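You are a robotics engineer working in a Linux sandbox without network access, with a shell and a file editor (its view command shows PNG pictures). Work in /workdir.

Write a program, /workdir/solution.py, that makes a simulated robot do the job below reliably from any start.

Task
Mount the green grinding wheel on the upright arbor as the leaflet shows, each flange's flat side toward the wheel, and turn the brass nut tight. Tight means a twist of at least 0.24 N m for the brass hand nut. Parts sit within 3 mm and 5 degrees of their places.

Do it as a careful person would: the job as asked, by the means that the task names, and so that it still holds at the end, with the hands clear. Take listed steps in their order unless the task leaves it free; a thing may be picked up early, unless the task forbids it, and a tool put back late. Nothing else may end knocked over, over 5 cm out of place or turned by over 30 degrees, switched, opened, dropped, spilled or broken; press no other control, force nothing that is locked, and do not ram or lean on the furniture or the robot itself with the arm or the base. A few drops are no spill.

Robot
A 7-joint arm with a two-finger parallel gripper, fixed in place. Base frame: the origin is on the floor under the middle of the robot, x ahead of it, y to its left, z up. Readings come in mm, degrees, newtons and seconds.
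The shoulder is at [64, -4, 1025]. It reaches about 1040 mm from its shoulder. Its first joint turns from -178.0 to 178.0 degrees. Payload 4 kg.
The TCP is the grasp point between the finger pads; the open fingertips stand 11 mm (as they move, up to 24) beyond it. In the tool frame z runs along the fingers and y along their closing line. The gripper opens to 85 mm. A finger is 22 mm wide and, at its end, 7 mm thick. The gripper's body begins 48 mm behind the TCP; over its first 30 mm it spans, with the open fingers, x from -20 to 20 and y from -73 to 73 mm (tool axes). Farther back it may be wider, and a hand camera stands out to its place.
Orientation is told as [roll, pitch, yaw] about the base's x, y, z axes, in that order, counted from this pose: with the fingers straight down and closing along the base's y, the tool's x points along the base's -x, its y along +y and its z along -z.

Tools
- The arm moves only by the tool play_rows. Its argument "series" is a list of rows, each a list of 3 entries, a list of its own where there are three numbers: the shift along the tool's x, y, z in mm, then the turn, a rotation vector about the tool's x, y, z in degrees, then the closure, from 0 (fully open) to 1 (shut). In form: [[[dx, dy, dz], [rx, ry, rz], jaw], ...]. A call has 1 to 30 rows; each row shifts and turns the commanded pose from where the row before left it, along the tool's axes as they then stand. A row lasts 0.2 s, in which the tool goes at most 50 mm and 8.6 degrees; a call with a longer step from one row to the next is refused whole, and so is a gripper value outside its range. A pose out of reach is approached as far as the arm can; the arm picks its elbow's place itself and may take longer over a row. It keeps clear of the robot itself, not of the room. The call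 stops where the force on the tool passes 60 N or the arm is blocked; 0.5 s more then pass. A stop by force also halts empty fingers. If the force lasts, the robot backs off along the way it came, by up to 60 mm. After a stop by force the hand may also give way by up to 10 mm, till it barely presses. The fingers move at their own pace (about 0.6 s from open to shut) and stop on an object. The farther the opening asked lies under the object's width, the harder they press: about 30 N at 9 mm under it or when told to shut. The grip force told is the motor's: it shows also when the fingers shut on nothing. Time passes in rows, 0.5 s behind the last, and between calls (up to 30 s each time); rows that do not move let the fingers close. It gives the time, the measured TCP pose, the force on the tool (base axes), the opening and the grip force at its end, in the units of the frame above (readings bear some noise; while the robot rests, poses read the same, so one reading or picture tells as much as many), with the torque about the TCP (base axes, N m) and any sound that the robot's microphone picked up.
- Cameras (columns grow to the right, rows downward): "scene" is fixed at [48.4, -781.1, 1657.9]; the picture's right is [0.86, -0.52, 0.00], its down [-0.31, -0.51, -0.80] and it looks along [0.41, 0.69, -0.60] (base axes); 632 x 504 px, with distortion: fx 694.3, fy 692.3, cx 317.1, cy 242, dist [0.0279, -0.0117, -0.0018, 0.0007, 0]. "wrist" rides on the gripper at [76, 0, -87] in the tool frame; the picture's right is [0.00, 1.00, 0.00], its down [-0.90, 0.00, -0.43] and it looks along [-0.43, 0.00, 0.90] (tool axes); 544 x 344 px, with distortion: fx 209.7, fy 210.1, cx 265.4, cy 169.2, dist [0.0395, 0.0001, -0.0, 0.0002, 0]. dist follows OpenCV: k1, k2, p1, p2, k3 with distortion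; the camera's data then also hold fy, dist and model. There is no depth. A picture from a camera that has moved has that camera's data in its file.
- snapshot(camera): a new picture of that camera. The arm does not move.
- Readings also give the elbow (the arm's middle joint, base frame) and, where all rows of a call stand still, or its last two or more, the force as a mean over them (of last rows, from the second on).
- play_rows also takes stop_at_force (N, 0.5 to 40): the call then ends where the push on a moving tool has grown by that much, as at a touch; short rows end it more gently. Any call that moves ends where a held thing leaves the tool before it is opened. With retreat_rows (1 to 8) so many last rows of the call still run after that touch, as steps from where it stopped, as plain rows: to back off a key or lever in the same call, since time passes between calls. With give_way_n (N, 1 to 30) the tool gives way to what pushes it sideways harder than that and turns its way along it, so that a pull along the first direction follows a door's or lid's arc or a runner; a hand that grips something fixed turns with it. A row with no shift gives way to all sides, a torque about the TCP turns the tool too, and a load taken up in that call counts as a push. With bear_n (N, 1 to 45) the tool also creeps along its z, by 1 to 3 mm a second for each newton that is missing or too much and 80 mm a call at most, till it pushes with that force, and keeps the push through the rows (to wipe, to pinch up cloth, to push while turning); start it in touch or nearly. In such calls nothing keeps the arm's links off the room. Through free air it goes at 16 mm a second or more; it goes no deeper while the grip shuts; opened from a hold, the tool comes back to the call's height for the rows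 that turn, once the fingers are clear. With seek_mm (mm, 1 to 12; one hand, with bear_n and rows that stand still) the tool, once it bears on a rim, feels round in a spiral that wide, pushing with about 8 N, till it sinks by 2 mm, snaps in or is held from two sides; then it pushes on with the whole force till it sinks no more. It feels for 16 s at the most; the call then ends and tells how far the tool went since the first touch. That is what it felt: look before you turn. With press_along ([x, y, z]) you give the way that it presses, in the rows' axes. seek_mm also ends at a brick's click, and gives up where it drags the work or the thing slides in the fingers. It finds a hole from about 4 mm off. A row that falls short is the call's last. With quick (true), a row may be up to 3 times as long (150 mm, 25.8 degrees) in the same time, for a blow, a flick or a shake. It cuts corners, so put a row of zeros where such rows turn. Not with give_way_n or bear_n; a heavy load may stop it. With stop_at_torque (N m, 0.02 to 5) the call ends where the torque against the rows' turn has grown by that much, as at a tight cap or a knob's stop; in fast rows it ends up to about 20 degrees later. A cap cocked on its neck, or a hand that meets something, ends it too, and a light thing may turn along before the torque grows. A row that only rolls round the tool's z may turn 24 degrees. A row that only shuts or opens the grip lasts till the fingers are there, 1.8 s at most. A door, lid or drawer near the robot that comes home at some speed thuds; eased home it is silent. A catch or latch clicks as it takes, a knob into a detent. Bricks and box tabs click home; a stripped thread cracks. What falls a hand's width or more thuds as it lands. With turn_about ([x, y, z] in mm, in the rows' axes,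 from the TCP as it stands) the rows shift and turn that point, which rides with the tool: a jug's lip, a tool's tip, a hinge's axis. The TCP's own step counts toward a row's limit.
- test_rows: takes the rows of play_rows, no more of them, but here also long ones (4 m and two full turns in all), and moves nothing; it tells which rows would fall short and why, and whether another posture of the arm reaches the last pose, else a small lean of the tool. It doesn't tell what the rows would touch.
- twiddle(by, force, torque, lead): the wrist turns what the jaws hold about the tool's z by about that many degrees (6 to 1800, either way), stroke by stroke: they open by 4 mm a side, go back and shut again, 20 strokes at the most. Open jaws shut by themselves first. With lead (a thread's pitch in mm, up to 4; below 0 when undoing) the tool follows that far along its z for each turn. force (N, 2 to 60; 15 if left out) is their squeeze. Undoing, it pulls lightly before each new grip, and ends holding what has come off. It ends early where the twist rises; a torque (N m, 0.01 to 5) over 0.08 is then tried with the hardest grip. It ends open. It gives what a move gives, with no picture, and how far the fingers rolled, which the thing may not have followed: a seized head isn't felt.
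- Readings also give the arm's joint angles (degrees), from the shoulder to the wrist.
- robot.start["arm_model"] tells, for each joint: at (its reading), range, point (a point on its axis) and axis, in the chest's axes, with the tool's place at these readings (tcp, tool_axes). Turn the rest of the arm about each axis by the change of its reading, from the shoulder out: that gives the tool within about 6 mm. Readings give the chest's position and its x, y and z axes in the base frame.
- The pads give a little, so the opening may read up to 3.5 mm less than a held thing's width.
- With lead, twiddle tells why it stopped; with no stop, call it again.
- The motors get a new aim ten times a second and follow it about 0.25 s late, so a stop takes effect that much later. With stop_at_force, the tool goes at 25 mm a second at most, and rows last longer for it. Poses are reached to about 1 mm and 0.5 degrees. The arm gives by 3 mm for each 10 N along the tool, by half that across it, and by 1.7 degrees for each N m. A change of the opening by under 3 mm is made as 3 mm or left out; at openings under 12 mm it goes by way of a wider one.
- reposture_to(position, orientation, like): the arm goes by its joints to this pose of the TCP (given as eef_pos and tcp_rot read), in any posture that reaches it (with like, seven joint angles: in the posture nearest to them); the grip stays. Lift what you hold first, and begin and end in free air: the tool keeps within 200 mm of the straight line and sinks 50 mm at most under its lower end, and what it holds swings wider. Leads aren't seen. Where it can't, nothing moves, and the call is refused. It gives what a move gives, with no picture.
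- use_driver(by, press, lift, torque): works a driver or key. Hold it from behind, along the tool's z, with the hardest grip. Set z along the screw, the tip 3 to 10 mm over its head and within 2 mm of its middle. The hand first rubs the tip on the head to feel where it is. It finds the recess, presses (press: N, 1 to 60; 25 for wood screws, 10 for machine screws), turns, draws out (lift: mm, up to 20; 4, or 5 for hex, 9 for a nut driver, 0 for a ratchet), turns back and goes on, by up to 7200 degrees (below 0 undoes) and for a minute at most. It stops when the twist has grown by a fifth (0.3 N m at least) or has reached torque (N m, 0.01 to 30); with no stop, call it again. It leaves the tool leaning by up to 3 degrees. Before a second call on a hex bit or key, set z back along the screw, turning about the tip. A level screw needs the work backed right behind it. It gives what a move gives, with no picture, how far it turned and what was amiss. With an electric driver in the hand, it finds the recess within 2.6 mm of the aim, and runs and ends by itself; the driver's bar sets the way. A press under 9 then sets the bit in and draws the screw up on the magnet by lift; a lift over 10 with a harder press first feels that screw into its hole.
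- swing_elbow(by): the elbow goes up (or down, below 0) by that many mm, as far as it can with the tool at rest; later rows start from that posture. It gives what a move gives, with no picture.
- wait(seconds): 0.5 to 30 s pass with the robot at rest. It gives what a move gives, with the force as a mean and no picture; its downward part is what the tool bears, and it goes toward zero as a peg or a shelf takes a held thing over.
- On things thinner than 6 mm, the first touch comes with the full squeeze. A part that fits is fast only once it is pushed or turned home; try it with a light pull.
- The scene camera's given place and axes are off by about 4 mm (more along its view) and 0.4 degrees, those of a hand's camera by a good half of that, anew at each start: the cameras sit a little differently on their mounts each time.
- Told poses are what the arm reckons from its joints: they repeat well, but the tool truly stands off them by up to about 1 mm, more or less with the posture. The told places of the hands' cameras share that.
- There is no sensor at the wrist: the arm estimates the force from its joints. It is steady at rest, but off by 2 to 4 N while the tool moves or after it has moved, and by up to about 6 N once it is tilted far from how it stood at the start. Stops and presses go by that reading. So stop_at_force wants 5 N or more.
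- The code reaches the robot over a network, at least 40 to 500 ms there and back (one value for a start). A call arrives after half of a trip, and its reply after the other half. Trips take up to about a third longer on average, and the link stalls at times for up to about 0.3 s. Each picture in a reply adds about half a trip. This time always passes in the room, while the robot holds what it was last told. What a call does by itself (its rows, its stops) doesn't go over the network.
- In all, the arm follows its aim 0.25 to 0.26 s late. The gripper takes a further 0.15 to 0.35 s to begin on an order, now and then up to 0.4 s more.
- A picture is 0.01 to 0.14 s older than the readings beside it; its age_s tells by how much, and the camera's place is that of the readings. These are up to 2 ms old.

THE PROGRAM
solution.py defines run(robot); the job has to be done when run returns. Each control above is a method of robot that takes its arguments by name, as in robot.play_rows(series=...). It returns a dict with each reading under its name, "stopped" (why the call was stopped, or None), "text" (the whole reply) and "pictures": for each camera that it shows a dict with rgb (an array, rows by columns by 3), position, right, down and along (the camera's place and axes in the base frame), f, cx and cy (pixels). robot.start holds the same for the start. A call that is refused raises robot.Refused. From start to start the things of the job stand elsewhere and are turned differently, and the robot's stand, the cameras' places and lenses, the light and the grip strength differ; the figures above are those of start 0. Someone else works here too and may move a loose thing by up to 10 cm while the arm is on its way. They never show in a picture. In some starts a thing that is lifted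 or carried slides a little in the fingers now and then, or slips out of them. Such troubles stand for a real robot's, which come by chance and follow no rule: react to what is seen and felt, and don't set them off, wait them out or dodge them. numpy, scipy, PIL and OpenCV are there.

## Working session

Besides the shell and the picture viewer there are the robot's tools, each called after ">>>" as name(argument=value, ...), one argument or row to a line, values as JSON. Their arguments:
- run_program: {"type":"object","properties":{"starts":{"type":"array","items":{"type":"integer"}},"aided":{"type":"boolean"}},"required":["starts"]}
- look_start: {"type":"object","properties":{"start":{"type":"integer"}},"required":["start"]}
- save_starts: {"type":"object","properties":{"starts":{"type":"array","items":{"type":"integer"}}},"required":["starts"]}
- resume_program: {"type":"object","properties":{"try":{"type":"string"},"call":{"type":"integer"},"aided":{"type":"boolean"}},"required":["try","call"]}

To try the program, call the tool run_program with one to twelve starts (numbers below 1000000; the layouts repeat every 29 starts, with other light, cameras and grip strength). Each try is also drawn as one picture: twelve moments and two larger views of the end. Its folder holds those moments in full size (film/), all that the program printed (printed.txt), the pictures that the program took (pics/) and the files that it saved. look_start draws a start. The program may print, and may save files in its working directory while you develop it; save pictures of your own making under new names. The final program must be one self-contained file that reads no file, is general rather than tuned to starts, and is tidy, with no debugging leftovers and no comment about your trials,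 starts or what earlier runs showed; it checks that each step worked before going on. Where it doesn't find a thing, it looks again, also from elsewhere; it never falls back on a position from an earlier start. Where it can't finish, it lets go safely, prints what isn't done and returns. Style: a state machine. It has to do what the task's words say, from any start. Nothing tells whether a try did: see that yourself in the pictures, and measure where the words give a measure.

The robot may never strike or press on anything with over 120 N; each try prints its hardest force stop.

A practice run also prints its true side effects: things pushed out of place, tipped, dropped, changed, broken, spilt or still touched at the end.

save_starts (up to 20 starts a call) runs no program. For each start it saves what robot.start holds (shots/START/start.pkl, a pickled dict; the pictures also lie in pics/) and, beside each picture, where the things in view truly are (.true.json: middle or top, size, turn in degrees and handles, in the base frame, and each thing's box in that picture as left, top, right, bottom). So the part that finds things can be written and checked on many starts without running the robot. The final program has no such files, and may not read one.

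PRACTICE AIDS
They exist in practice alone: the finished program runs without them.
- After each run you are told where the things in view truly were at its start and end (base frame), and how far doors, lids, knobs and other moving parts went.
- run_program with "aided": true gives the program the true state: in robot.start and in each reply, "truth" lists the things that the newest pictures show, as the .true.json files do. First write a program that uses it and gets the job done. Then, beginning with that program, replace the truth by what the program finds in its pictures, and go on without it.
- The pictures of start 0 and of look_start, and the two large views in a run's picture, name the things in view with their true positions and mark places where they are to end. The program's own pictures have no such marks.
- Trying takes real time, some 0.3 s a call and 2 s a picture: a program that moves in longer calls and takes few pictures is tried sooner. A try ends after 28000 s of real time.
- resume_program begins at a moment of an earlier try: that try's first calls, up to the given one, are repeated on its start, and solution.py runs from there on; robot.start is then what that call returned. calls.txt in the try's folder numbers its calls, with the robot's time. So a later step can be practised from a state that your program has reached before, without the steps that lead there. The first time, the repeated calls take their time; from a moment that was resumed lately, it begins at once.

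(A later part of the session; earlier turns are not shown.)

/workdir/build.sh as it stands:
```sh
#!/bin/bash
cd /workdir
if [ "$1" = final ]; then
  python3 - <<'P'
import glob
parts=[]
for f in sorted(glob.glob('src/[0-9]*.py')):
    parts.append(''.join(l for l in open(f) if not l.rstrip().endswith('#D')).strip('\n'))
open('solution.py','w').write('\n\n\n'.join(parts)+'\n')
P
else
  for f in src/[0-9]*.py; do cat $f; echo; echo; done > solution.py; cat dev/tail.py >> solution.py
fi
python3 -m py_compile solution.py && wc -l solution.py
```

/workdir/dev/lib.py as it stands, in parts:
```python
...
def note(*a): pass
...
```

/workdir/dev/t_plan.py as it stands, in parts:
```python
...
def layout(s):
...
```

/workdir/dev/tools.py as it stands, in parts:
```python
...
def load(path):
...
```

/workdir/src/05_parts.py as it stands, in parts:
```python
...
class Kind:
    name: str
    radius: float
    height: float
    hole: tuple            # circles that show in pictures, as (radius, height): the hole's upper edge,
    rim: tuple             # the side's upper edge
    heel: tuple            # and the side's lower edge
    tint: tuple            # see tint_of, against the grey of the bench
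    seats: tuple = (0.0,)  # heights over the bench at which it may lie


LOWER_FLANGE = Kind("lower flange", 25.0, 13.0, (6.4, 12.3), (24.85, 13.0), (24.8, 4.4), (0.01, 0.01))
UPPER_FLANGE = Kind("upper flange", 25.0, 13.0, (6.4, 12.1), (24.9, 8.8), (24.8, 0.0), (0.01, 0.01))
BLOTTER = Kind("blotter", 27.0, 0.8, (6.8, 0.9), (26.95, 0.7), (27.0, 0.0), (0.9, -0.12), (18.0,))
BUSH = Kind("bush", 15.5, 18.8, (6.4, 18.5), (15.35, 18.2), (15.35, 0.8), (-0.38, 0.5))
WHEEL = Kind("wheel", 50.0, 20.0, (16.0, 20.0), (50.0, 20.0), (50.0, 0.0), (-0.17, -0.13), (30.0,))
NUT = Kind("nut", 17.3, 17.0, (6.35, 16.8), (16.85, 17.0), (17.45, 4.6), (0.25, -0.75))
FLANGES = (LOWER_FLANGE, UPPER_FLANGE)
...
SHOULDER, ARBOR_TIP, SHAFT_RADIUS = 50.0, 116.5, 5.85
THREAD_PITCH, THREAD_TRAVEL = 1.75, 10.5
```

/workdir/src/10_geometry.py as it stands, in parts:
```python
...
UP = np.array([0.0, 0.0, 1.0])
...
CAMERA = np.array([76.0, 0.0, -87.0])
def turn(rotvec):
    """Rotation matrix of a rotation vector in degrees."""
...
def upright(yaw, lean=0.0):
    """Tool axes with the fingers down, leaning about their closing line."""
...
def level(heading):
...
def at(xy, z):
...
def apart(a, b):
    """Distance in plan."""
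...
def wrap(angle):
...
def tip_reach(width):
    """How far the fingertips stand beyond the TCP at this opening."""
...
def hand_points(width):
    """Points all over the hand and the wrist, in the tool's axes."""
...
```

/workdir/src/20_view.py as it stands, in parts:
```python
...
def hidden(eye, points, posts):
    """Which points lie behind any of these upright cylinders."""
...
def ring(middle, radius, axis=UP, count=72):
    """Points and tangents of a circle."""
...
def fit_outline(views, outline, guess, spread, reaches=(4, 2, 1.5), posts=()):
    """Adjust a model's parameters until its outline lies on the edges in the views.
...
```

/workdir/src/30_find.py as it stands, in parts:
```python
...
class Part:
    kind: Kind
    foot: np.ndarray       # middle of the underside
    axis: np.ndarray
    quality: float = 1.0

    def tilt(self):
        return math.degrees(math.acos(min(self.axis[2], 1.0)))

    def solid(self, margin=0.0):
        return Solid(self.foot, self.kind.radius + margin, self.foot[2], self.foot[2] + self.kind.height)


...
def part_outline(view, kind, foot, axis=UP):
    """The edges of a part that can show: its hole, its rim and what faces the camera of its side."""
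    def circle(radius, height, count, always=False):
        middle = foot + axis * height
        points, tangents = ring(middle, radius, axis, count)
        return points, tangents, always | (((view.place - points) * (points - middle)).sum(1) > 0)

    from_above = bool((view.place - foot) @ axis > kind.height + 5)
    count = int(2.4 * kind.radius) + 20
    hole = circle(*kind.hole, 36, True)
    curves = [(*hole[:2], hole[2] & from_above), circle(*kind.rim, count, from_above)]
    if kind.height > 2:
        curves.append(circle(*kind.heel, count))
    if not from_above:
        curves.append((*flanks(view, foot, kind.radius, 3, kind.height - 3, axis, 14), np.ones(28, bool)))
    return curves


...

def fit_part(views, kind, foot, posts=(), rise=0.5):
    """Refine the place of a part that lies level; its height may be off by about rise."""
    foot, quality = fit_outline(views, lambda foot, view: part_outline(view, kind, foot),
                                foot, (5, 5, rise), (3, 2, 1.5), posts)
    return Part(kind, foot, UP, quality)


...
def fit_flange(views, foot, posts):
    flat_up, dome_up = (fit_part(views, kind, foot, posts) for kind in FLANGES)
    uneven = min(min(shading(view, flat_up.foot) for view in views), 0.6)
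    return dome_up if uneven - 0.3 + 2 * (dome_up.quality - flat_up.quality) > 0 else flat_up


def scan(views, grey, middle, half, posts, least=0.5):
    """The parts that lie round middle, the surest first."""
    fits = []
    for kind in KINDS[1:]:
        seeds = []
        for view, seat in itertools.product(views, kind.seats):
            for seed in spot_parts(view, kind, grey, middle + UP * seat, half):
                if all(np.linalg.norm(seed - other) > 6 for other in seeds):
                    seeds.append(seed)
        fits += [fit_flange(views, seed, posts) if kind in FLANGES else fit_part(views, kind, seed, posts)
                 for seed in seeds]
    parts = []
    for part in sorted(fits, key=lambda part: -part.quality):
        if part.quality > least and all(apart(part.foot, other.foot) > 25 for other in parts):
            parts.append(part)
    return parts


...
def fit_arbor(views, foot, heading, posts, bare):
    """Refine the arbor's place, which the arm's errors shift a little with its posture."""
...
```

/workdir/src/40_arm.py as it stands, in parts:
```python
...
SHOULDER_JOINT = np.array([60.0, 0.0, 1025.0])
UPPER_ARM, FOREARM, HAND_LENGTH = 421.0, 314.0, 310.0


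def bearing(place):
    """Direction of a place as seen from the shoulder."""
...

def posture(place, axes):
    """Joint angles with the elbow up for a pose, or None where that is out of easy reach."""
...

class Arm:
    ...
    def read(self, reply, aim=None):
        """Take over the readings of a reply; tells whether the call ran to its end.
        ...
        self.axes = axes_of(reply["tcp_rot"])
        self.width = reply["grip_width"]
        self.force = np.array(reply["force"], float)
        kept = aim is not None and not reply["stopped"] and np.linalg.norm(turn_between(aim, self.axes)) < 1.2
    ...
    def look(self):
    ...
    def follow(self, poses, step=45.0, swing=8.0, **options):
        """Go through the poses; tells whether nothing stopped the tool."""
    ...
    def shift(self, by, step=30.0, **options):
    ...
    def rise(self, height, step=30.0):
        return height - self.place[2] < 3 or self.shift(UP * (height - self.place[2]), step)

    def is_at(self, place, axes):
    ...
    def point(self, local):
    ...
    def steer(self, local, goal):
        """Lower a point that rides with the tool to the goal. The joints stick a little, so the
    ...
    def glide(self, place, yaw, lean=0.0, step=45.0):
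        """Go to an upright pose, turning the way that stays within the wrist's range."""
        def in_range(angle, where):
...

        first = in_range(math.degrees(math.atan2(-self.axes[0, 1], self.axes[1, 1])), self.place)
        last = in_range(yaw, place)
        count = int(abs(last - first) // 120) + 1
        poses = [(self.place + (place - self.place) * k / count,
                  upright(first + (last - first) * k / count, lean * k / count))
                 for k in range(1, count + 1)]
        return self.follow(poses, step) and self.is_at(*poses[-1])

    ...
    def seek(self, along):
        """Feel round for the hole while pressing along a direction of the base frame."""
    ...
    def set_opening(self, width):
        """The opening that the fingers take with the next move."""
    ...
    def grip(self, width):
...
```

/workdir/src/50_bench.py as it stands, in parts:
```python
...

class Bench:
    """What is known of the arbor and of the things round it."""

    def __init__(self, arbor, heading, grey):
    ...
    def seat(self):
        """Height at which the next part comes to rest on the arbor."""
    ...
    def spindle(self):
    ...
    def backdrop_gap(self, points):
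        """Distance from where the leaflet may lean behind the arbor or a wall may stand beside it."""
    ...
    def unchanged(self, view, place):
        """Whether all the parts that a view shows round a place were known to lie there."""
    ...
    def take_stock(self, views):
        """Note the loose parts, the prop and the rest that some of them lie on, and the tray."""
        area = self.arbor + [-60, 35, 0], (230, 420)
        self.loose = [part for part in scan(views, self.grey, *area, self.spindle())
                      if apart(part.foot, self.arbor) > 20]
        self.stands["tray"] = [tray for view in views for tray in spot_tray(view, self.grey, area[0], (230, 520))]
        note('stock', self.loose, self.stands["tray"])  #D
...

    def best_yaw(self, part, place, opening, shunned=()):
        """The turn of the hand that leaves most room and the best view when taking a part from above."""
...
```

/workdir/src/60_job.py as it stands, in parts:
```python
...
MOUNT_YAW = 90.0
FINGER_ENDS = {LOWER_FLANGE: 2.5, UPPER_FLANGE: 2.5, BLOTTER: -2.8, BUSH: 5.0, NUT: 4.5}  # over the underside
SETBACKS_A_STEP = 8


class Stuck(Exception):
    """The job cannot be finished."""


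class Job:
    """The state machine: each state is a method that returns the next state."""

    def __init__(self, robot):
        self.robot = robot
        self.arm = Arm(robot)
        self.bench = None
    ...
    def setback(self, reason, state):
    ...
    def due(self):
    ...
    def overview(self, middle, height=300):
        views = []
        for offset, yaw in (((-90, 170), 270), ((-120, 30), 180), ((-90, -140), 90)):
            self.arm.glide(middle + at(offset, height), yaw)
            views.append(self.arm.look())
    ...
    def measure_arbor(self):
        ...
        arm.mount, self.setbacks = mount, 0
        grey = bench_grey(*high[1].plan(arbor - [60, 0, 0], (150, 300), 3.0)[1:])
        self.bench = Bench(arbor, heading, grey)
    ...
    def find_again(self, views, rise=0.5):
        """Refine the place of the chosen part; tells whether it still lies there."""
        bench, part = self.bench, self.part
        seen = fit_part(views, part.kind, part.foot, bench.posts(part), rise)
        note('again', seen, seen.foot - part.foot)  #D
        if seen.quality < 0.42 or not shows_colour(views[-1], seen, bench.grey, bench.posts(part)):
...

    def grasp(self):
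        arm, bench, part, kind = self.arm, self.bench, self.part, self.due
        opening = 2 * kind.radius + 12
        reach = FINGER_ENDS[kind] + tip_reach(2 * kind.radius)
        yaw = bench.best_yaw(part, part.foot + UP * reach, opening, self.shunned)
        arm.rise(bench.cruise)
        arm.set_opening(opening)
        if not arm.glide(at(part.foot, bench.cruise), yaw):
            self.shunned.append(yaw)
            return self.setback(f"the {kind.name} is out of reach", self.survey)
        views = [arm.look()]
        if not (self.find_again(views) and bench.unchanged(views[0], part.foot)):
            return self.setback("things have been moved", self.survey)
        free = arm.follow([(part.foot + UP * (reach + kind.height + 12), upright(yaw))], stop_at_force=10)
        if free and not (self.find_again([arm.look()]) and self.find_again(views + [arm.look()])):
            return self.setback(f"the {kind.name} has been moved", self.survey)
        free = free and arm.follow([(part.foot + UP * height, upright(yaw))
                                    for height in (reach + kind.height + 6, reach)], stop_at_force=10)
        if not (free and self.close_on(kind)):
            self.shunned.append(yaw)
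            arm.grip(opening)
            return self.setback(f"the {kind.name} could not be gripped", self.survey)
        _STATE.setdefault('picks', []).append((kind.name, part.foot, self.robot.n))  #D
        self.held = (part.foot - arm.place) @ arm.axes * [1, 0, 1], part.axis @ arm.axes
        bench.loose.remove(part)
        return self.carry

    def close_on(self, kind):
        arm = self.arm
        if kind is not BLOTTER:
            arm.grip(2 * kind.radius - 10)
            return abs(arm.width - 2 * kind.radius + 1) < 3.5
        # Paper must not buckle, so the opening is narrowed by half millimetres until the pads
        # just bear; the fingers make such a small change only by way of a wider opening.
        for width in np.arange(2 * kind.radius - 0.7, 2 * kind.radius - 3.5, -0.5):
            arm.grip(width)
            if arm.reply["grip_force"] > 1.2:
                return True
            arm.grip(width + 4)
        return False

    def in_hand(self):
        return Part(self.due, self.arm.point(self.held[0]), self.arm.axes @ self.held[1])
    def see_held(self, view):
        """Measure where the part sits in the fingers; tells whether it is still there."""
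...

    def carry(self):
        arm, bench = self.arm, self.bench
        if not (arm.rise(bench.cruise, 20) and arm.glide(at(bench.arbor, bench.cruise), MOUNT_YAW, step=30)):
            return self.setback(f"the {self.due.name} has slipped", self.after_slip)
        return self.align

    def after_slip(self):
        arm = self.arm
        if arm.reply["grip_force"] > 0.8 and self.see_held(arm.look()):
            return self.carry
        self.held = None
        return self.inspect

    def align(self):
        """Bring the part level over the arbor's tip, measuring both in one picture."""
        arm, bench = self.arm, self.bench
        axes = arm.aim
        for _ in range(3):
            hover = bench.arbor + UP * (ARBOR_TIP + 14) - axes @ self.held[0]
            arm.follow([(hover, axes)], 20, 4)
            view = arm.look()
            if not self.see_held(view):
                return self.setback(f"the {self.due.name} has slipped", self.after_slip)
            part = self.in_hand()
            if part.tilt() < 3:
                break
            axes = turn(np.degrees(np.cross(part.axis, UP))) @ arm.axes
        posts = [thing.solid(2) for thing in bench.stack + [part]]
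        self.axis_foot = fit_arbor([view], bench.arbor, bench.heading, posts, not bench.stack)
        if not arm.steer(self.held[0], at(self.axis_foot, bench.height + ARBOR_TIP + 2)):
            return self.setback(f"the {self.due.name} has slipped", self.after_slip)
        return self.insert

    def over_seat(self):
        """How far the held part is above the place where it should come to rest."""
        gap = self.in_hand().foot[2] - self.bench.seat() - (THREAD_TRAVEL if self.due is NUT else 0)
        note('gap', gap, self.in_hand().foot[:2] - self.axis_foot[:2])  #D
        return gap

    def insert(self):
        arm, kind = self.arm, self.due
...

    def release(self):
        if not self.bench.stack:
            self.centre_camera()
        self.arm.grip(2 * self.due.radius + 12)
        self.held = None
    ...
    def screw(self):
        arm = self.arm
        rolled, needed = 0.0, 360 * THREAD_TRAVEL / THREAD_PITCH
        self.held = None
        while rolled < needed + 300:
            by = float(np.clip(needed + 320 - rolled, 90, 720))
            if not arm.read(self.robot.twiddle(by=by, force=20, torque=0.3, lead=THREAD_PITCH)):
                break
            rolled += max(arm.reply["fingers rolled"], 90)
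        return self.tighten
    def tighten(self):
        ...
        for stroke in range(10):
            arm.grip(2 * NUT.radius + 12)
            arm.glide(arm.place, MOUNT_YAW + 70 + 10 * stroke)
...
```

View /workdir/pics/v.png

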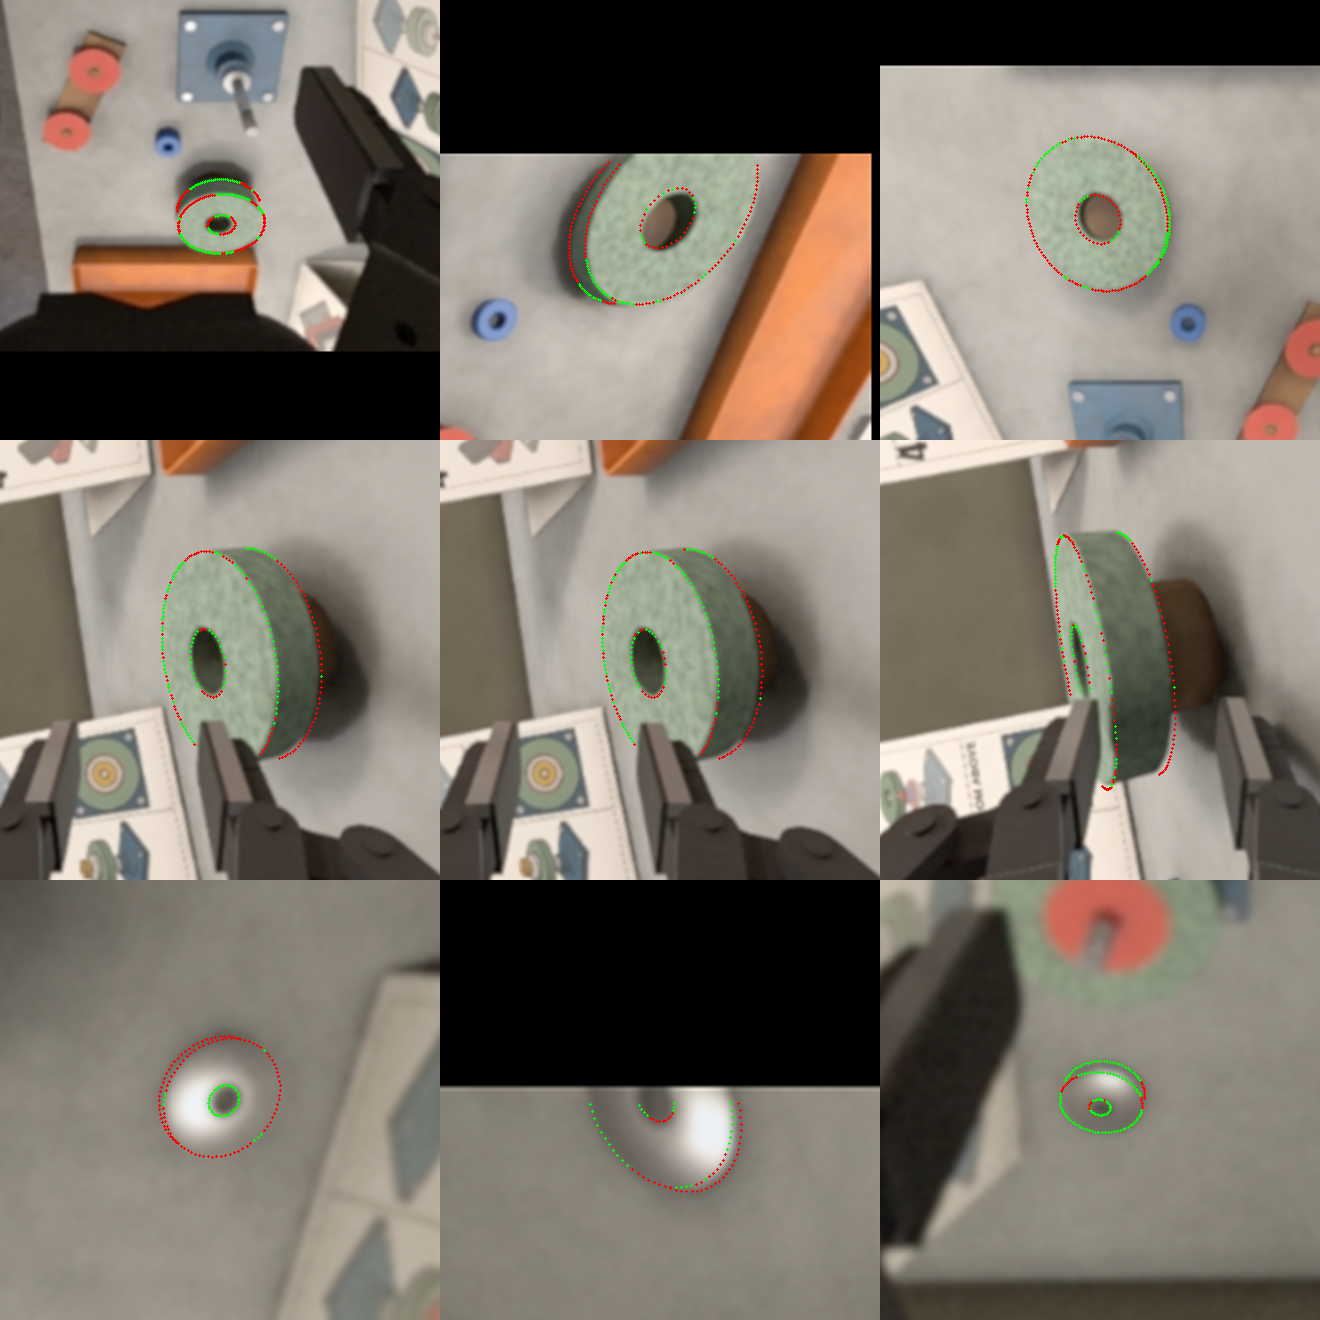

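```bash
cd /workdir && ls shots | tr '\n' ' '; cat dev/t_plan.py | head -40; python3 - <<'P'
import json,glob,math
d=json.load(open(glob.glob('shots/3/pics/*scene*.true.json')[0] if glob.glob('shots/3/pics/*scene*.true.json') else glob.glob('shots/3/**/*.true.json',recursive=True)[0]))
print(type(d)); 
for t in (d if isinstance(d,list) else d['things']): print(str(t)[:200])
P
```

```text
0 1 10 11 12 13 14 15 16 17 18 19 2 20 21 22 23 24 25 26 27 28 3 4 5 6 7 8 9 from lib import *
print(posture(np.array([511.3,348.7,825.6]),upright(240)), posture(np.array([581.3,129.3,900.5]),upright(180)))
ARB=pickle.load(open('arb.pkl','rb'))
def layout(s):
    T={}
    for f in glob.glob(f'/workdir/shots/{s}/pics/*.true.json'):
        for t in json.load(open(f))['things']: T[(t['name'],tuple(t['centre']))]=t
    A=np.array(ARB[s][:2],float); A=np.array([round((A[0]-35)/50)*50+35,round((A[1]-30)/50)*50+30,740.])
    P=[]
    for (n,c),t in T.items():
        k={'wheel flange':LOWER_FLANGE if t['tilt']>90 else UPPER_FLANGE,'paper blotter':BLOTTER,'reducing bush':BUSH,'green grinding wheel':WHEEL,'brass hand nut':NUT}.get(n)
        if k and c[1]>A[1]-400: P.append(Part(k,at(c,740+k.seats[0]),UP))
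    return A,P
if __name__=='__main__':
  for s in range(29):
    if s==26: continue
    A,P=layout(s); b=Bench(A,0,None); b.take_stock(P)
    b.stands['tray']=[Solid(A+[-65,-355,0],5,740,770,(122,47),0)]
    for k in (LOWER_FLANGE,BLOTTER,BUSH):
        p=next((p for p in b.loose if p.kind is k),None)
        if p: b.loose.remove(p)
        b.stack.append(Part(k,at(A,b.seat())))
    w=next(p for p in b.loose if p.kind is WHEEL); t=time.time()
    pl=next(plan_pinch(b,w),None)
    if pl is None: print(s,'none'); continue
    a,c,side=pl; hand=hand_points(36)
    def g(poses,sol):
        pts=np.vstack([hand@R.T+p for p,R in poses]); return round(min(x.gap(pts) for x in sol),1),round(b.backdrop_gap(pts))
    seat=at(A,b.seat())
    print(s,len(P),A[:2],(w.foot-A)[:2],pl,g(pinch_poses(w.foot,a,side),[x for x in b.solids(w) if apart(x.middle,w.foot)>10]),g([carry_pose(seat,c,side)],b.solids(w)[2+3:]),np.round(posture(*pinch_poses(w.foot,a,side)[1]))[4:],np.round(posture(*carry_pose(seat,c,side)))[4:],round(time.time()-t,1))
<class 'dict'>
{'name': 'wheel flange', 'centre': [525.0, 331.0, 746.0], 'size': [50.0, 50.0, 13.0], 'yaw': -87.0, 'tilt': 180, 'foot_top_z': [740.0, 753.0], 'box': [286, 249, 314, 269]}
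{'name': 'paper blotter', 'centre': [453.0, 207.0, 758.0], 'size': [54.0, 54.0, 1.0], 'yaw': -73.0, 'tilt': 0, 'foot_top_z': [758.0, 759.0], 'box': [243, 291, 277, 313]}
{'name': 'reducing bush', 'centre': [664.0, 89.0, 749.0], 'size': [31.0, 31.0, 19.0], 'yaw': 82.0, 'tilt': 0, 'foot_top_z': [740.0, 759.0], 'box': [392, 340, 415, 362]}
{'name': 'green grinding wheel', 'centre': [632.0, -14.0, 780.0], 'size': [100.0, 100.0, 20.0], 'yaw': -90.0, 'tilt': 0, 'foot_top_z': [770.0, 790.0], 'box': [358, 361, 436, 430]}
{'name': 'paper blotter', 'centre': [480.0, 121.0, 758.0], 'size': [54.0, 54.0, 1.0], 'yaw': -73.0, 'tilt': 0, 'foot_top_z': [758.0, 759.0], 'box': [261, 326, 296, 351]}
{'name': 'wheel flange', 'centre': [430.0, 409.0, 747.0], 'size': [50.0, 50.0, 13.0], 'yaw': 52.0, 'tilt': 0, 'foot_top_z': [740.0, 753.0], 'box': [235, 229, 261, 248]}
{'name': 'brass hand nut', 'centre': [509.0, 47.0, 748.0], 'size': [35.0, 35.0, 17.0], 'yaw': -176.0, 'tilt': 0, 'foot_top_z': [740.0, 757.0], 'box': [288, 366, 313, 391]}
{'name': 'blotter rest', 'centre': [467.0, 164.0, 751.0], 'size': [160.0, 44.0, 22.0], 'yaw': -73.0, 'tilt': 0, 'foot_top_z': [740.0, 762.0], 'box': [241, 291, 300, 367]}
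{'name': 'round wooden prop', 'centre': [632.0, -14.0, 755.0], 'size': [58.0, 58.0, 30.0], 'yaw': -90.0, 'tilt': 0, 'foot_top_z': [740.0, 770.0], 'box': [380, 389, 407, 431]}
{'name': 'orange scrap tray', 'centre': [570.0, -175.0, 755.0], 'size': [250.0, 100.0, 30.0], 'yaw': 0.0, 'tilt': 0, 'foot_top_z': [740.0, 770.0], 'box': [253, 470, 477, 505]}
```

```bash
cd /workdir/dev && cat > t_lay.py <<'E'
from t_plan import *
for s in range(29):
    A,P=layout(s)
    print(s,A[:2].astype(int),'rA %.0f'%apart(A,SHOULDER_JOINT),' '.join(f'{p.kind.name[:2]}{apart(p.foot,SHOULDER_JOINT):.0f}' for p in P if apart(p.foot,SHOULDER_JOINT)>640 or apart(p.foot,SHOULDER_JOINT)<380), '| d', np.min([p.foot-A for p in P],0)[:2], np.max([p.foot-A for p in P],0)[:2])
E
python3 t_lay.py
```

```text
[37.69171109099888, 47.3166846079153, 0.0, 76.51368662111815, -0.0, 56.16962877096655, 22.308288909001078] [13.930164250228398, 38.00520715143349, 0.0, 79.75015594188258, -0.0, 62.24463690668392, -13.930164250228358]
0 [735  30] rA 676 lo666 bu681 | d [-170. -185.] [-11. 183.]
1 [585  80] rA 531  | d [-157. -163.] [ -2. 250.]
2 [585  30] rA 526 bl354 nu663 | d [-171. -171.] [ 81. 264.]
3 [635 180] rA 603  | d [-205. -194.] [ 29. 229.]
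4 [685 180] rA 650 lo711 up663 | d [-164. -158.] [-23. 222.]
5 [685  80] rA 630 up709 | d [-163. -219.] [  7. 268.]
6 [585 130] rA 541 bu337 | d [-194. -216.] [ 35. 217.]
7 [685  80] rA 630  | d [-182. -213.] [-62. 217.]
8 [685  80] rA 630 lo663 | d [-172. -218.] [ -3. 273.]
9 [635 230] rA 619 lo717 | d [-178. -220.] [ 33. 248.]
10 [585  30] rA 526  | d [-133. -217.] [ 12. 156.]
11 [735 130] rA 687 lo707 bu694 up721 | d [-173. -179.] [ 17. 294.]
12 [735 130] rA 687 lo666 up664 nu720 | d [-183. -163.] [ 45. 233.]
13 [635 130] rA 590 nu376 | d [-199. -150.] [ 11. 188.]
14 [685  80] rA 630  | d [-186. -202.] [ -4. 234.]
15 [585  30] rA 526 bu379 | d [-153. -167.] [ 92. 297.]
16 [685 180] rA 650 lo697 up697 | d [-215. -248.] [ -5. 268.]
17 [685  80] rA 630 lo680 | d [-197. -246.] [ -1. 190.]
18 [685 230] rA 666 lo646 up754 | d [-165. -228.] [  9. 224.]
19 [735 130] rA 687 lo654 up702 | d [-228. -243.] [-23. 223.]
20 [685 130] rA 638 lo724 up737 | d [-177. -262.] [ 60. 219.]
21 [635 230] rA 619 lo749 | d [-145. -247.] [ 11. 250.]
22 [635 180] rA 603 lo686 up658 | d [-178. -164.] [-23. 255.]
23 [685  30] rA 626 wh644 up709 | d [-158. -236.] [ 63. 220.]
24 [585  30] rA 526  | d [-151. -104.] [ 95. 312.]
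25 [635  30] rA 576 up647 | d [-183. -211.] [ 30. 247.]Traceback (most recent call last):
  File "/workdir/dev/t_lay.py", line 4, in <module>
    print(s,A[:2].astype(int),'rA %.0f'%apart(A,SHOULDER_JOINT),' '.join(f'{p.kind.name[:2]}{apart(p.foot,SHOULDER_JOINT):.0f}' for p in P if apart(p.foot,SHOULDER_JOINT)>640 or apart(p.foot,SHOULDER_JOINT)<380), '| d', np.min([p.foot-A for p in P],0)[:2], np.max([p.foot-A for p in P],0)[:2])
                                                                                                                                                                                                                            ~~~~~~^^^^^^^^^^^^^^^^^^^^^^^^^
    return _wrapreduction(a, np.minimum, 'min', axis, None, out,
                          keepdims=keepdims, initial=initial, where=where)
    return ufunc.reduce(obj, axis, dtype, out, **passkwargs)
           ~~~~~~~~~~~~^^^^^^^^^^^^^^^^^^^^^^^^^^^^^^^^^^^^^
ValueError: zero-size array to reduction operation minimum which has no identity
```

```bash
cd /workdir && python3 - <<'P'
def sub(path, *pairs):
    s=open(path).read()
    for a,b in pairs:
        assert s.count(a)==1,(path,a[:60],s.count(a))
        s=s.replace(a,b)
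    open(path,'w').write(s)
open('dev/sub.py','w').write('''def sub(path, *pairs):
    path='/workdir/src/'+path
    s=open(path).read()
    for a,b in pairs:
        assert s.count(a)==1,(path,a[:60],s.count(a))
        s=s.replace(a,b)
    open(path,'w').write(s)
def between(path, a, b, new):
    path='/workdir/src/'+path
    s=open(path).read(); assert s.count(a)==1,(a,s.count(a)); i=s.index(a); j=s.index(b,i) if b else len(s)
    open(path,'w').write(s[:i]+new+s[j:])
''')
P
cd dev && python3 - <<'P'
from sub import *
sub('30_find.py',
('''    count = int(2.4 * kind.radius) + 20
    hole = circle(*kind.hole, 36, True)
''','''    count = int(2.4 * kind.radius) + 20
    hole = circle(*kind.hole, 60 if kind in FLANGES else 36, True)
'''),
('''def fit_part(views, kind, foot, posts=(), rise=0.5):
    """Refine the place of a part that lies level; its height may be off by about rise."""
    foot, quality = fit_outline(views, lambda foot, view: part_outline(view, kind, foot),
                                foot, (5, 5, rise), (3, 2, 1.5), posts)
    return Part(kind, foot, UP, quality)
''','''def fit_part(views, kind, foot, posts=(), rise=0.5, reaches=(3, 2, 1.5)):
    """Refine the place of a part that lies level; its height may be off by about rise."""
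    foot, quality = fit_outline(views, lambda foot, view: part_outline(view, kind, foot),
                                foot, (5, 5, rise), reaches, posts)
    return Part(kind, foot, UP, quality)


def sight_part(views, kind, foot, posts):
    """Fit a part in each view by itself, since views from afar disagree by some millimetres."""
    fits = sorted((fit_part([view], kind, foot, posts, 0.1) for view in views), key=lambda part: -part.quality)
    best = fits[0]
    agreeing = [part for part in fits if part.quality > 0.5 and apart(part.foot, best.foot) < 7]
    if len(agreeing) < 2:
        return replace(best, quality=best.quality * (1 if len(views) == 1 else 0.75))
    return Part(kind, np.mean([part.foot for part in agreeing], 0), UP,
                (best.quality + agreeing[1].quality) / 2, len(agreeing))
'''),
('''    quality: float = 1.0

''','''    quality: float = 1.0
    sightings: int = 1

'''),
('(fit_part(views, kind, foot, posts) for kind in FLANGES)','(sight_part(views, kind, foot, posts) for kind in FLANGES)'),
('if kind in FLANGES else fit_part(views, kind, seed, posts)','if kind in FLANGES else sight_part(views, kind, seed, posts)'),
)
sub('40_arm.py',
('''def posture(place, axes):''','''def within_reach(place, axes):
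    """The place or, if the arm would be stretched there, the nearest one toward the robot."""
    x, y, z = place - HAND_LENGTH * axes[:, 2] - SHOULDER_JOINT
    excess = math.hypot(x, y) - math.sqrt(EASY_SPAN ** 2 - z ** 2)
    return place - max(excess, 0.0) * level(math.degrees(math.atan2(y, x)))


def is_within_reach(place, axes):
    return apart(place, within_reach(place, axes)) == 0


def posture(place, axes):'''),
('''UPPER_ARM, FOREARM, HAND_LENGTH = 421.0, 314.0, 310.0
''','''UPPER_ARM, FOREARM, HAND_LENGTH = 421.0, 314.0, 310.0
EASY_SPAN = 717.0          # from the shoulder to the wrist
'''),
('''        return height - self.place[2] < 3 or self.shift(UP * (height - self.place[2]), step)
''','''        goal = within_reach(at(self.place, height), self.aim)
        return height - self.place[2] < 3 or self.follow([(goal, self.aim)], step)

    def yaw(self):
        return math.degrees(math.atan2(-self.axes[0, 1], self.axes[1, 1]))

    def lean(self):
        return math.degrees(math.asin(self.axes[2, 0]))
'''),
('''        first = in_range(math.degrees(math.atan2(-self.axes[0, 1], self.axes[1, 1])), self.place)
        last = in_range(yaw, place)
        count = int(abs(last - first) // 120) + 1
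        poses = [(self.place + (place - self.place) * k / count,
                  upright(first + (last - first) * k / count, lean * k / count))
                 for k in range(1, count + 1)]
''','''        first, last = in_range(self.yaw(), self.place), in_range(yaw, place)
        count, poses = int(abs(last - first) // (40 if lean else 120)) + 1, []
        for share in np.arange(1, count + 1) / count:
            axes = upright(first + (last - first) * share, self.lean() + (lean - self.lean()) * share)
            poses.append((within_reach(self.place + (place - self.place) * share, axes), axes))
'''),
('"""Go to an upright pose, turning the way that stays within the wrist\'s range."""','"""Go as near as is easy to an upright pose, turning the way that suits the wrist\'s range."""'),
)
between('50_bench.py','    def best_yaw(',None,'''    def best_grasp(self, part, shunned=()):
        """Yaw and lean of the hand that leave most room and the best view, or None if out of reach."""
        hand, posts = hand_points(part.kind.opening), self.posts(part)
        solids = [solid for solid in self.solids(part) if apart(solid.middle, part.foot) > 10]
        rim = ring(part.foot + UP * part.kind.height, part.kind.radius, count=12)[0]

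        def cost(yaw, lean):
            place, axes = grasp_pose(part, yaw, lean)
            points = hand @ axes.T + place
            turned = yaw - bearing(part.foot)
            return (sum(max(0.0, 14 - solid.gap(points)) ** 2 for solid in solids)
                    + 0.03 * max(0.0, 30 - self.backdrop_gap(points)) ** 2
                    + 60 * hidden(place + axes @ CAMERA + UP * 25, rim, posts).mean()
                    + 0.05 * min(abs(turned - 80), abs(turned - 280)) + 4 * abs(lean)
                    + sum(100 for other in shunned if abs(wrap(2 * (yaw - other))) < 50))

        choices = []
        for yaw in bearing(part.foot) + np.arange(40, 325, 8):
            leans = (lean for lean in sorted(range(-30, 31, 2), key=abs)
                     if is_within_reach(*grasp_pose(part, yaw, lean, part.kind.height + 12)))
            choices += [(yaw, lean) for lean in itertools.islice(leans, 1)]
        return min(choices, key=lambda choice: cost(*choice), default=None)
''')
sub('50_bench.py',
('''

class Bench:''','''
FINGER_ENDS = {LOWER_FLANGE: 2.5, UPPER_FLANGE: 2.5, BLOTTER: -2.8, BUSH: 5.0, NUT: 4.5}  # over the underside


def grasp_pose(part, yaw, lean, lift=0.0):
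    """The pose for taking a part from above; leaning pads take it nearer to their low corner."""
    axes = upright(yaw, lean)
    corner_drop = (11 - abs(lean) / 5) * abs(axes[2, 0])
    height = max(FINGER_ENDS[part.kind], min(FINGER_ENDS[part.kind], 1.8) + corner_drop)
    ends = part.foot + UP * (height + lift) + axes[:, 0] * lean / 5
    return ends - axes[:, 2] * tip_reach(2 * part.kind.radius), axes


class Bench:'''),
('''        area = self.arbor + [-60, 35, 0], (230, 420)
        self.loose = [part for part in scan(views, self.grey, *area, self.spindle())
                      if apart(part.foot, self.arbor) > 20]
''','''        area = self.arbor + [-25, 0, 0], (225, 385)
        # The leaflet behind the arbor has pictures of the parts, which views do not agree on.
        self.loose = [part for part in scan(views, self.grey, *area, self.spindle())
                      if apart(part.foot, self.arbor) > 20
                      and (part.sightings > 1 or part.foot[0] < self.arbor[0] + 50)]
'''),
)
sub('05_parts.py',
('''    seats: tuple = (0.0,)  # heights over the bench at which it may lie
''','''    seats: tuple = (0.0,)  # heights over the bench at which it may lie

    @property
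    def opening(self):
        """How far the fingers open to pass round it."""
        return 2 * self.radius + 12
'''))
sub('60_job.py',
('FINGER_ENDS = {LOWER_FLANGE: 2.5, UPPER_FLANGE: 2.5, BLOTTER: -2.8, BUSH: 5.0, NUT: 4.5}  # over the underside\n',''),
('''        for offset, yaw in (((-90, 170), 270), ((-120, 30), 180), ((-90, -140), 90)):
''','''        for offset, yaw in (((-90, 210), 270), ((-10, 190), 180), ((-120, 30), 180), ((-10, -130), 180),
                            ((-90, -170), 90)):
'''),
('high[1].plan','high[2].plan'),
('''        seen = fit_part(views, part.kind, part.foot, bench.posts(part), rise)
''','''        seen = max((fit_part(views, part.kind, part.foot, bench.posts(part), rise, reaches)
                    for reaches in ((3, 2, 1.5), (8, 5, 3, 2, 1.5))), key=lambda seen: seen.quality)
'''),
('self.arm.grip(2 * self.due.radius + 12)','self.arm.grip(self.due.opening)'),
('arm.grip(2 * NUT.radius + 12)','arm.grip(NUT.opening)'),
)
between('60_job.py','    def grasp(self):','    def in_hand(self):','''    def grasp(self):
        arm, bench, part, kind = self.arm, self.bench, self.part, self.due
        choice = bench.best_grasp(part, self.shunned)
        note('choice', choice)  #D
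        arm.rise(bench.cruise)
        arm.set_opening(kind.opening)
        if choice is None:
            return self.setback(f"the {kind.name} is out of reach", self.survey)
        if not arm.glide(at(grasp_pose(part, *choice)[0], bench.cruise), *choice):
            self.shunned.append(choice[0])
            return self.setback(f"the hand does not get over the {kind.name}", self.survey)
        views = [arm.look()]
        if not (self.find_again(views) and bench.unchanged(views[0], part.foot)):
            return self.setback("things have been moved", self.survey)
        free = arm.follow([grasp_pose(part, *choice, kind.height + 12)], stop_at_force=10)
        if free:
            views.append(arm.look())
            if not (self.find_again(views[1:]) and self.find_again(views)):
                return self.setback(f"the {kind.name} has been moved", self.survey)
            free = arm.follow([grasp_pose(part, *choice, lift) for lift in (kind.height + 6, 0)], stop_at_force=10)
        if not (free and (self.close_on_paper() if kind is BLOTTER else self.close_on(kind))):
            self.shunned.append(choice[0])
            arm.grip(kind.opening)
            return self.setback(f"the {kind.name} could not be gripped", self.survey)
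        _STATE.setdefault('picks', []).append((kind.name, part.foot, self.robot.n))  #D
        place, axes = grasp_pose(part, *choice)
        self.held = (part.foot - place) @ axes, UP @ axes
        bench.loose.remove(part)
        return self.carry

    def close_on(self, kind):
        self.arm.grip(2 * kind.radius - 10)
        return abs(self.arm.width - 2 * kind.radius + 1) < 3.5

    def close_on_paper(self):
        """Paper must not buckle, so the opening is narrowed by half millimetres until the pads
        just bear; the fingers make such a small change only by way of a wider opening. One pad
        alone bears against the rest's pin, too, so the grip is tried by lifting off the pin."""
        arm, earlier = self.arm, 0.0
        for width in 2 * BLOTTER.radius - np.arange(0.7, 4.0, 0.5):
            arm.grip(width)
            if arm.grip_force > 1.2 or arm.grip_force + earlier > 1.7:
                arm.shift(UP * 6)
                if arm.grip_force > 0.7:
                    return True
                arm.set_opening(width + 4)
                arm.shift(-UP * 6)
            earlier = arm.grip_force
            arm.grip(width + 4)
        return False

''')
between('60_job.py','    def carry(self):','    def release(self):','''    def carry(self):
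        arm, bench = self.arm, self.bench
        lean = -math.degrees(math.atan2(-self.held[1][0], -self.held[1][2]))
        over = at(bench.arbor, bench.cruise)
        yaw = min(MOUNT_YAW + np.array([0, 20, 40, -20, 60, -40, 80]),
                  key=lambda yaw: apart(over, within_reach(over, upright(yaw, lean))))
        if not (arm.rise(bench.cruise, 20) and arm.glide(over, yaw, lean, 30)):
            return self.setback(f"the {self.due.name} has slipped", self.after_slip)
        return self.align

    def after_slip(self):
        arm = self.arm
        if arm.grip_force > 0.7 and self.see_held(arm.look()):
            return self.carry
        self.held = None
        return self.inspect

    def align(self):
        """Bring the part level over the arbor's tip, measuring both in one picture."""
        arm, bench = self.arm, self.bench
        axes = arm.aim
        for _ in range(3):
            hover = bench.arbor + UP * (ARBOR_TIP + 14) - axes @ self.held[0]
            arm.follow([(hover, axes)], 20, 4)
            view = arm.look()
            if not self.see_held(view):
                return self.setback(f"the {self.due.name} has slipped", self.after_slip)
            part = self.in_hand()
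            if part.tilt() < 3:
                break
            axes = turn(np.degrees(np.cross(part.axis, UP))) @ arm.axes
        posts = [thing.solid(2) for thing in bench.stack + [part]]
        self.axis_foot = fit_arbor([view], bench.arbor, bench.heading, posts, not bench.stack)
        if not arm.steer(self.held[0], at(self.axis_foot, bench.height + ARBOR_TIP + 2)):
            return self.setback(f"the {self.due.name} has slipped", self.after_slip)
        return self.insert

    def over_seat(self):
        """How far the held part is above the place where it should come to rest."""
        gap = self.in_hand().foot[2] - self.bench.seat() - (THREAD_TRAVEL if self.due is NUT else 0)
        note('gap', gap, self.in_hand().foot[:2] - self.axis_foot[:2])  #D
        return gap

    def insert(self):
        arm, bench, kind = self.arm, self.bench, self.due
        if kind is BLOTTER:
            ends = arm.point([0, 0, tip_reach(arm.width)])[2] - 11 * abs(arm.axes[2, 0])
            arm.shift(-UP * (min(ends, self.in_hand().foot[2]) - bench.seat() - 0.5), 10, stop_at_force=8)
            return self.release
        arm.shift(-UP * (self.over_seat() + 4), 10, stop_at_force=6)
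        if self.over_seat() > 2.5 and arm.grip_force > 5:
            arm.seek(-UP)
        if arm.grip_force < 5:
            return self.setback(f"the {kind.name} has slipped", self.after_slip)
        under_tip = bench.height + ARBOR_TIP - self.in_hand().foot[2]
        if self.over_seat() > 2.5 and under_tip < 15:
            arm.shift(UP * (under_tip + 14), 10)
            return self.setback(f"the {kind.name} does not go on", self.align)
        return self.screw if kind is NUT else self.release

''')
sub('40_arm.py',('''        self.width = reply["grip_width"]
''','''        self.width, self.grip_force = reply["grip_width"], reply["grip_force"]
'''))
sub('60_job.py',
('''        rolled, needed = 0.0, 360 * THREAD_TRAVEL / THREAD_PITCH
        self.held = None
''','''        rolled, needed = 0.0, 360 * THREAD_TRAVEL / THREAD_PITCH
        nut = self.in_hand()
        if abs(arm.lean()) > 1.5 or apart(nut.foot, arm.place) > 1.5:
            arm.grip(NUT.opening)
            arm.follow([grasp_pose(nut, arm.yaw(), 0)], 5, 4)
        self.held = None
'''))
P
python3 - <<'P'
import sys; sys.path.insert(0,'/workdir/dev')
from lib import *
for lean in (10,-20):
    R=upright(30,lean); h=UP@R; print(lean,h,-math.degrees(math.atan2(-h[0],-h[2])), math.degrees(math.asin(R[2,0])))
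    p=Part(UPPER_FLANGE,np.array([700,0,740.]),UP); pl,R=grasp_pose(p,30,lean); print((p.foot-pl)@R, [(pl+R@[x,0,tip_reach(50)])[2] for x in(-11,0,11)])
P
```

```text
10 [ 0.17  0.   -0.98] 10.0 10.0
[-2.58 -0.   24.47] [np.float64(741.8), np.float64(743.7101299543361), np.float64(745.6202599086724)]
-20 [-0.34  0.   -0.94] -20.0 -20.0
[ 5.43 -0.   25.1 ] [np.float64(749.3244431531648), np.float64(745.5622215765824), np.float64(741.8000000000001)]
```

```bash
cd /workdir/dev && python3 - <<'P'
from sub import *
sub('60_job.py',
('''        place, axes = grasp_pose(part, *choice)
        self.held = (part.foot - place) @ axes, UP @ axes
''','''        self.held = held
'''),
('''        if not (free and (self.close_on_paper()''','''        held = (part.foot - arm.place) @ arm.axes * [1, 0, 1], UP @ arm.axes
        if not (free and (self.close_on_paper()'''),
('lean = -math.degrees(math.atan2(-self.held[1][0], -self.held[1][2]))','lean = math.degrees(math.atan2(self.held[1][0], -self.held[1][2]))'))
P
cd .. && ./build.sh; cat > ev.sh <<'E'
#!/bin/bash
# ev.sh RUN : setbacks, one line per start
cd /workdir
for d in $(ls -d runs/$1_start* | sort -t t -k3 -n); do
  echo "${d#runs/}: $(tail -1 $d/printed.txt | sed 's/The wheel is mounted and the nut is tight./OK/' | cut -c1-90) f$(grep -h '^# felt' $d/trace.txt | cut -c8- | tr ' \n' '/ ') s$(grep -c seek_mm $d/trace.txt) $(awk '/^[0-9]/{n=$1} /^# STATE/{s=$3} /^# SETBACK/{$1="";$2="";sub(/^ +(the )?/,"");printf "[%s %s]",n,$0}' $d/trace.txt | cut -c1-${W:-200})"
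done
E
chmod +x ev.sh
```

```text
1362 solution.py
```

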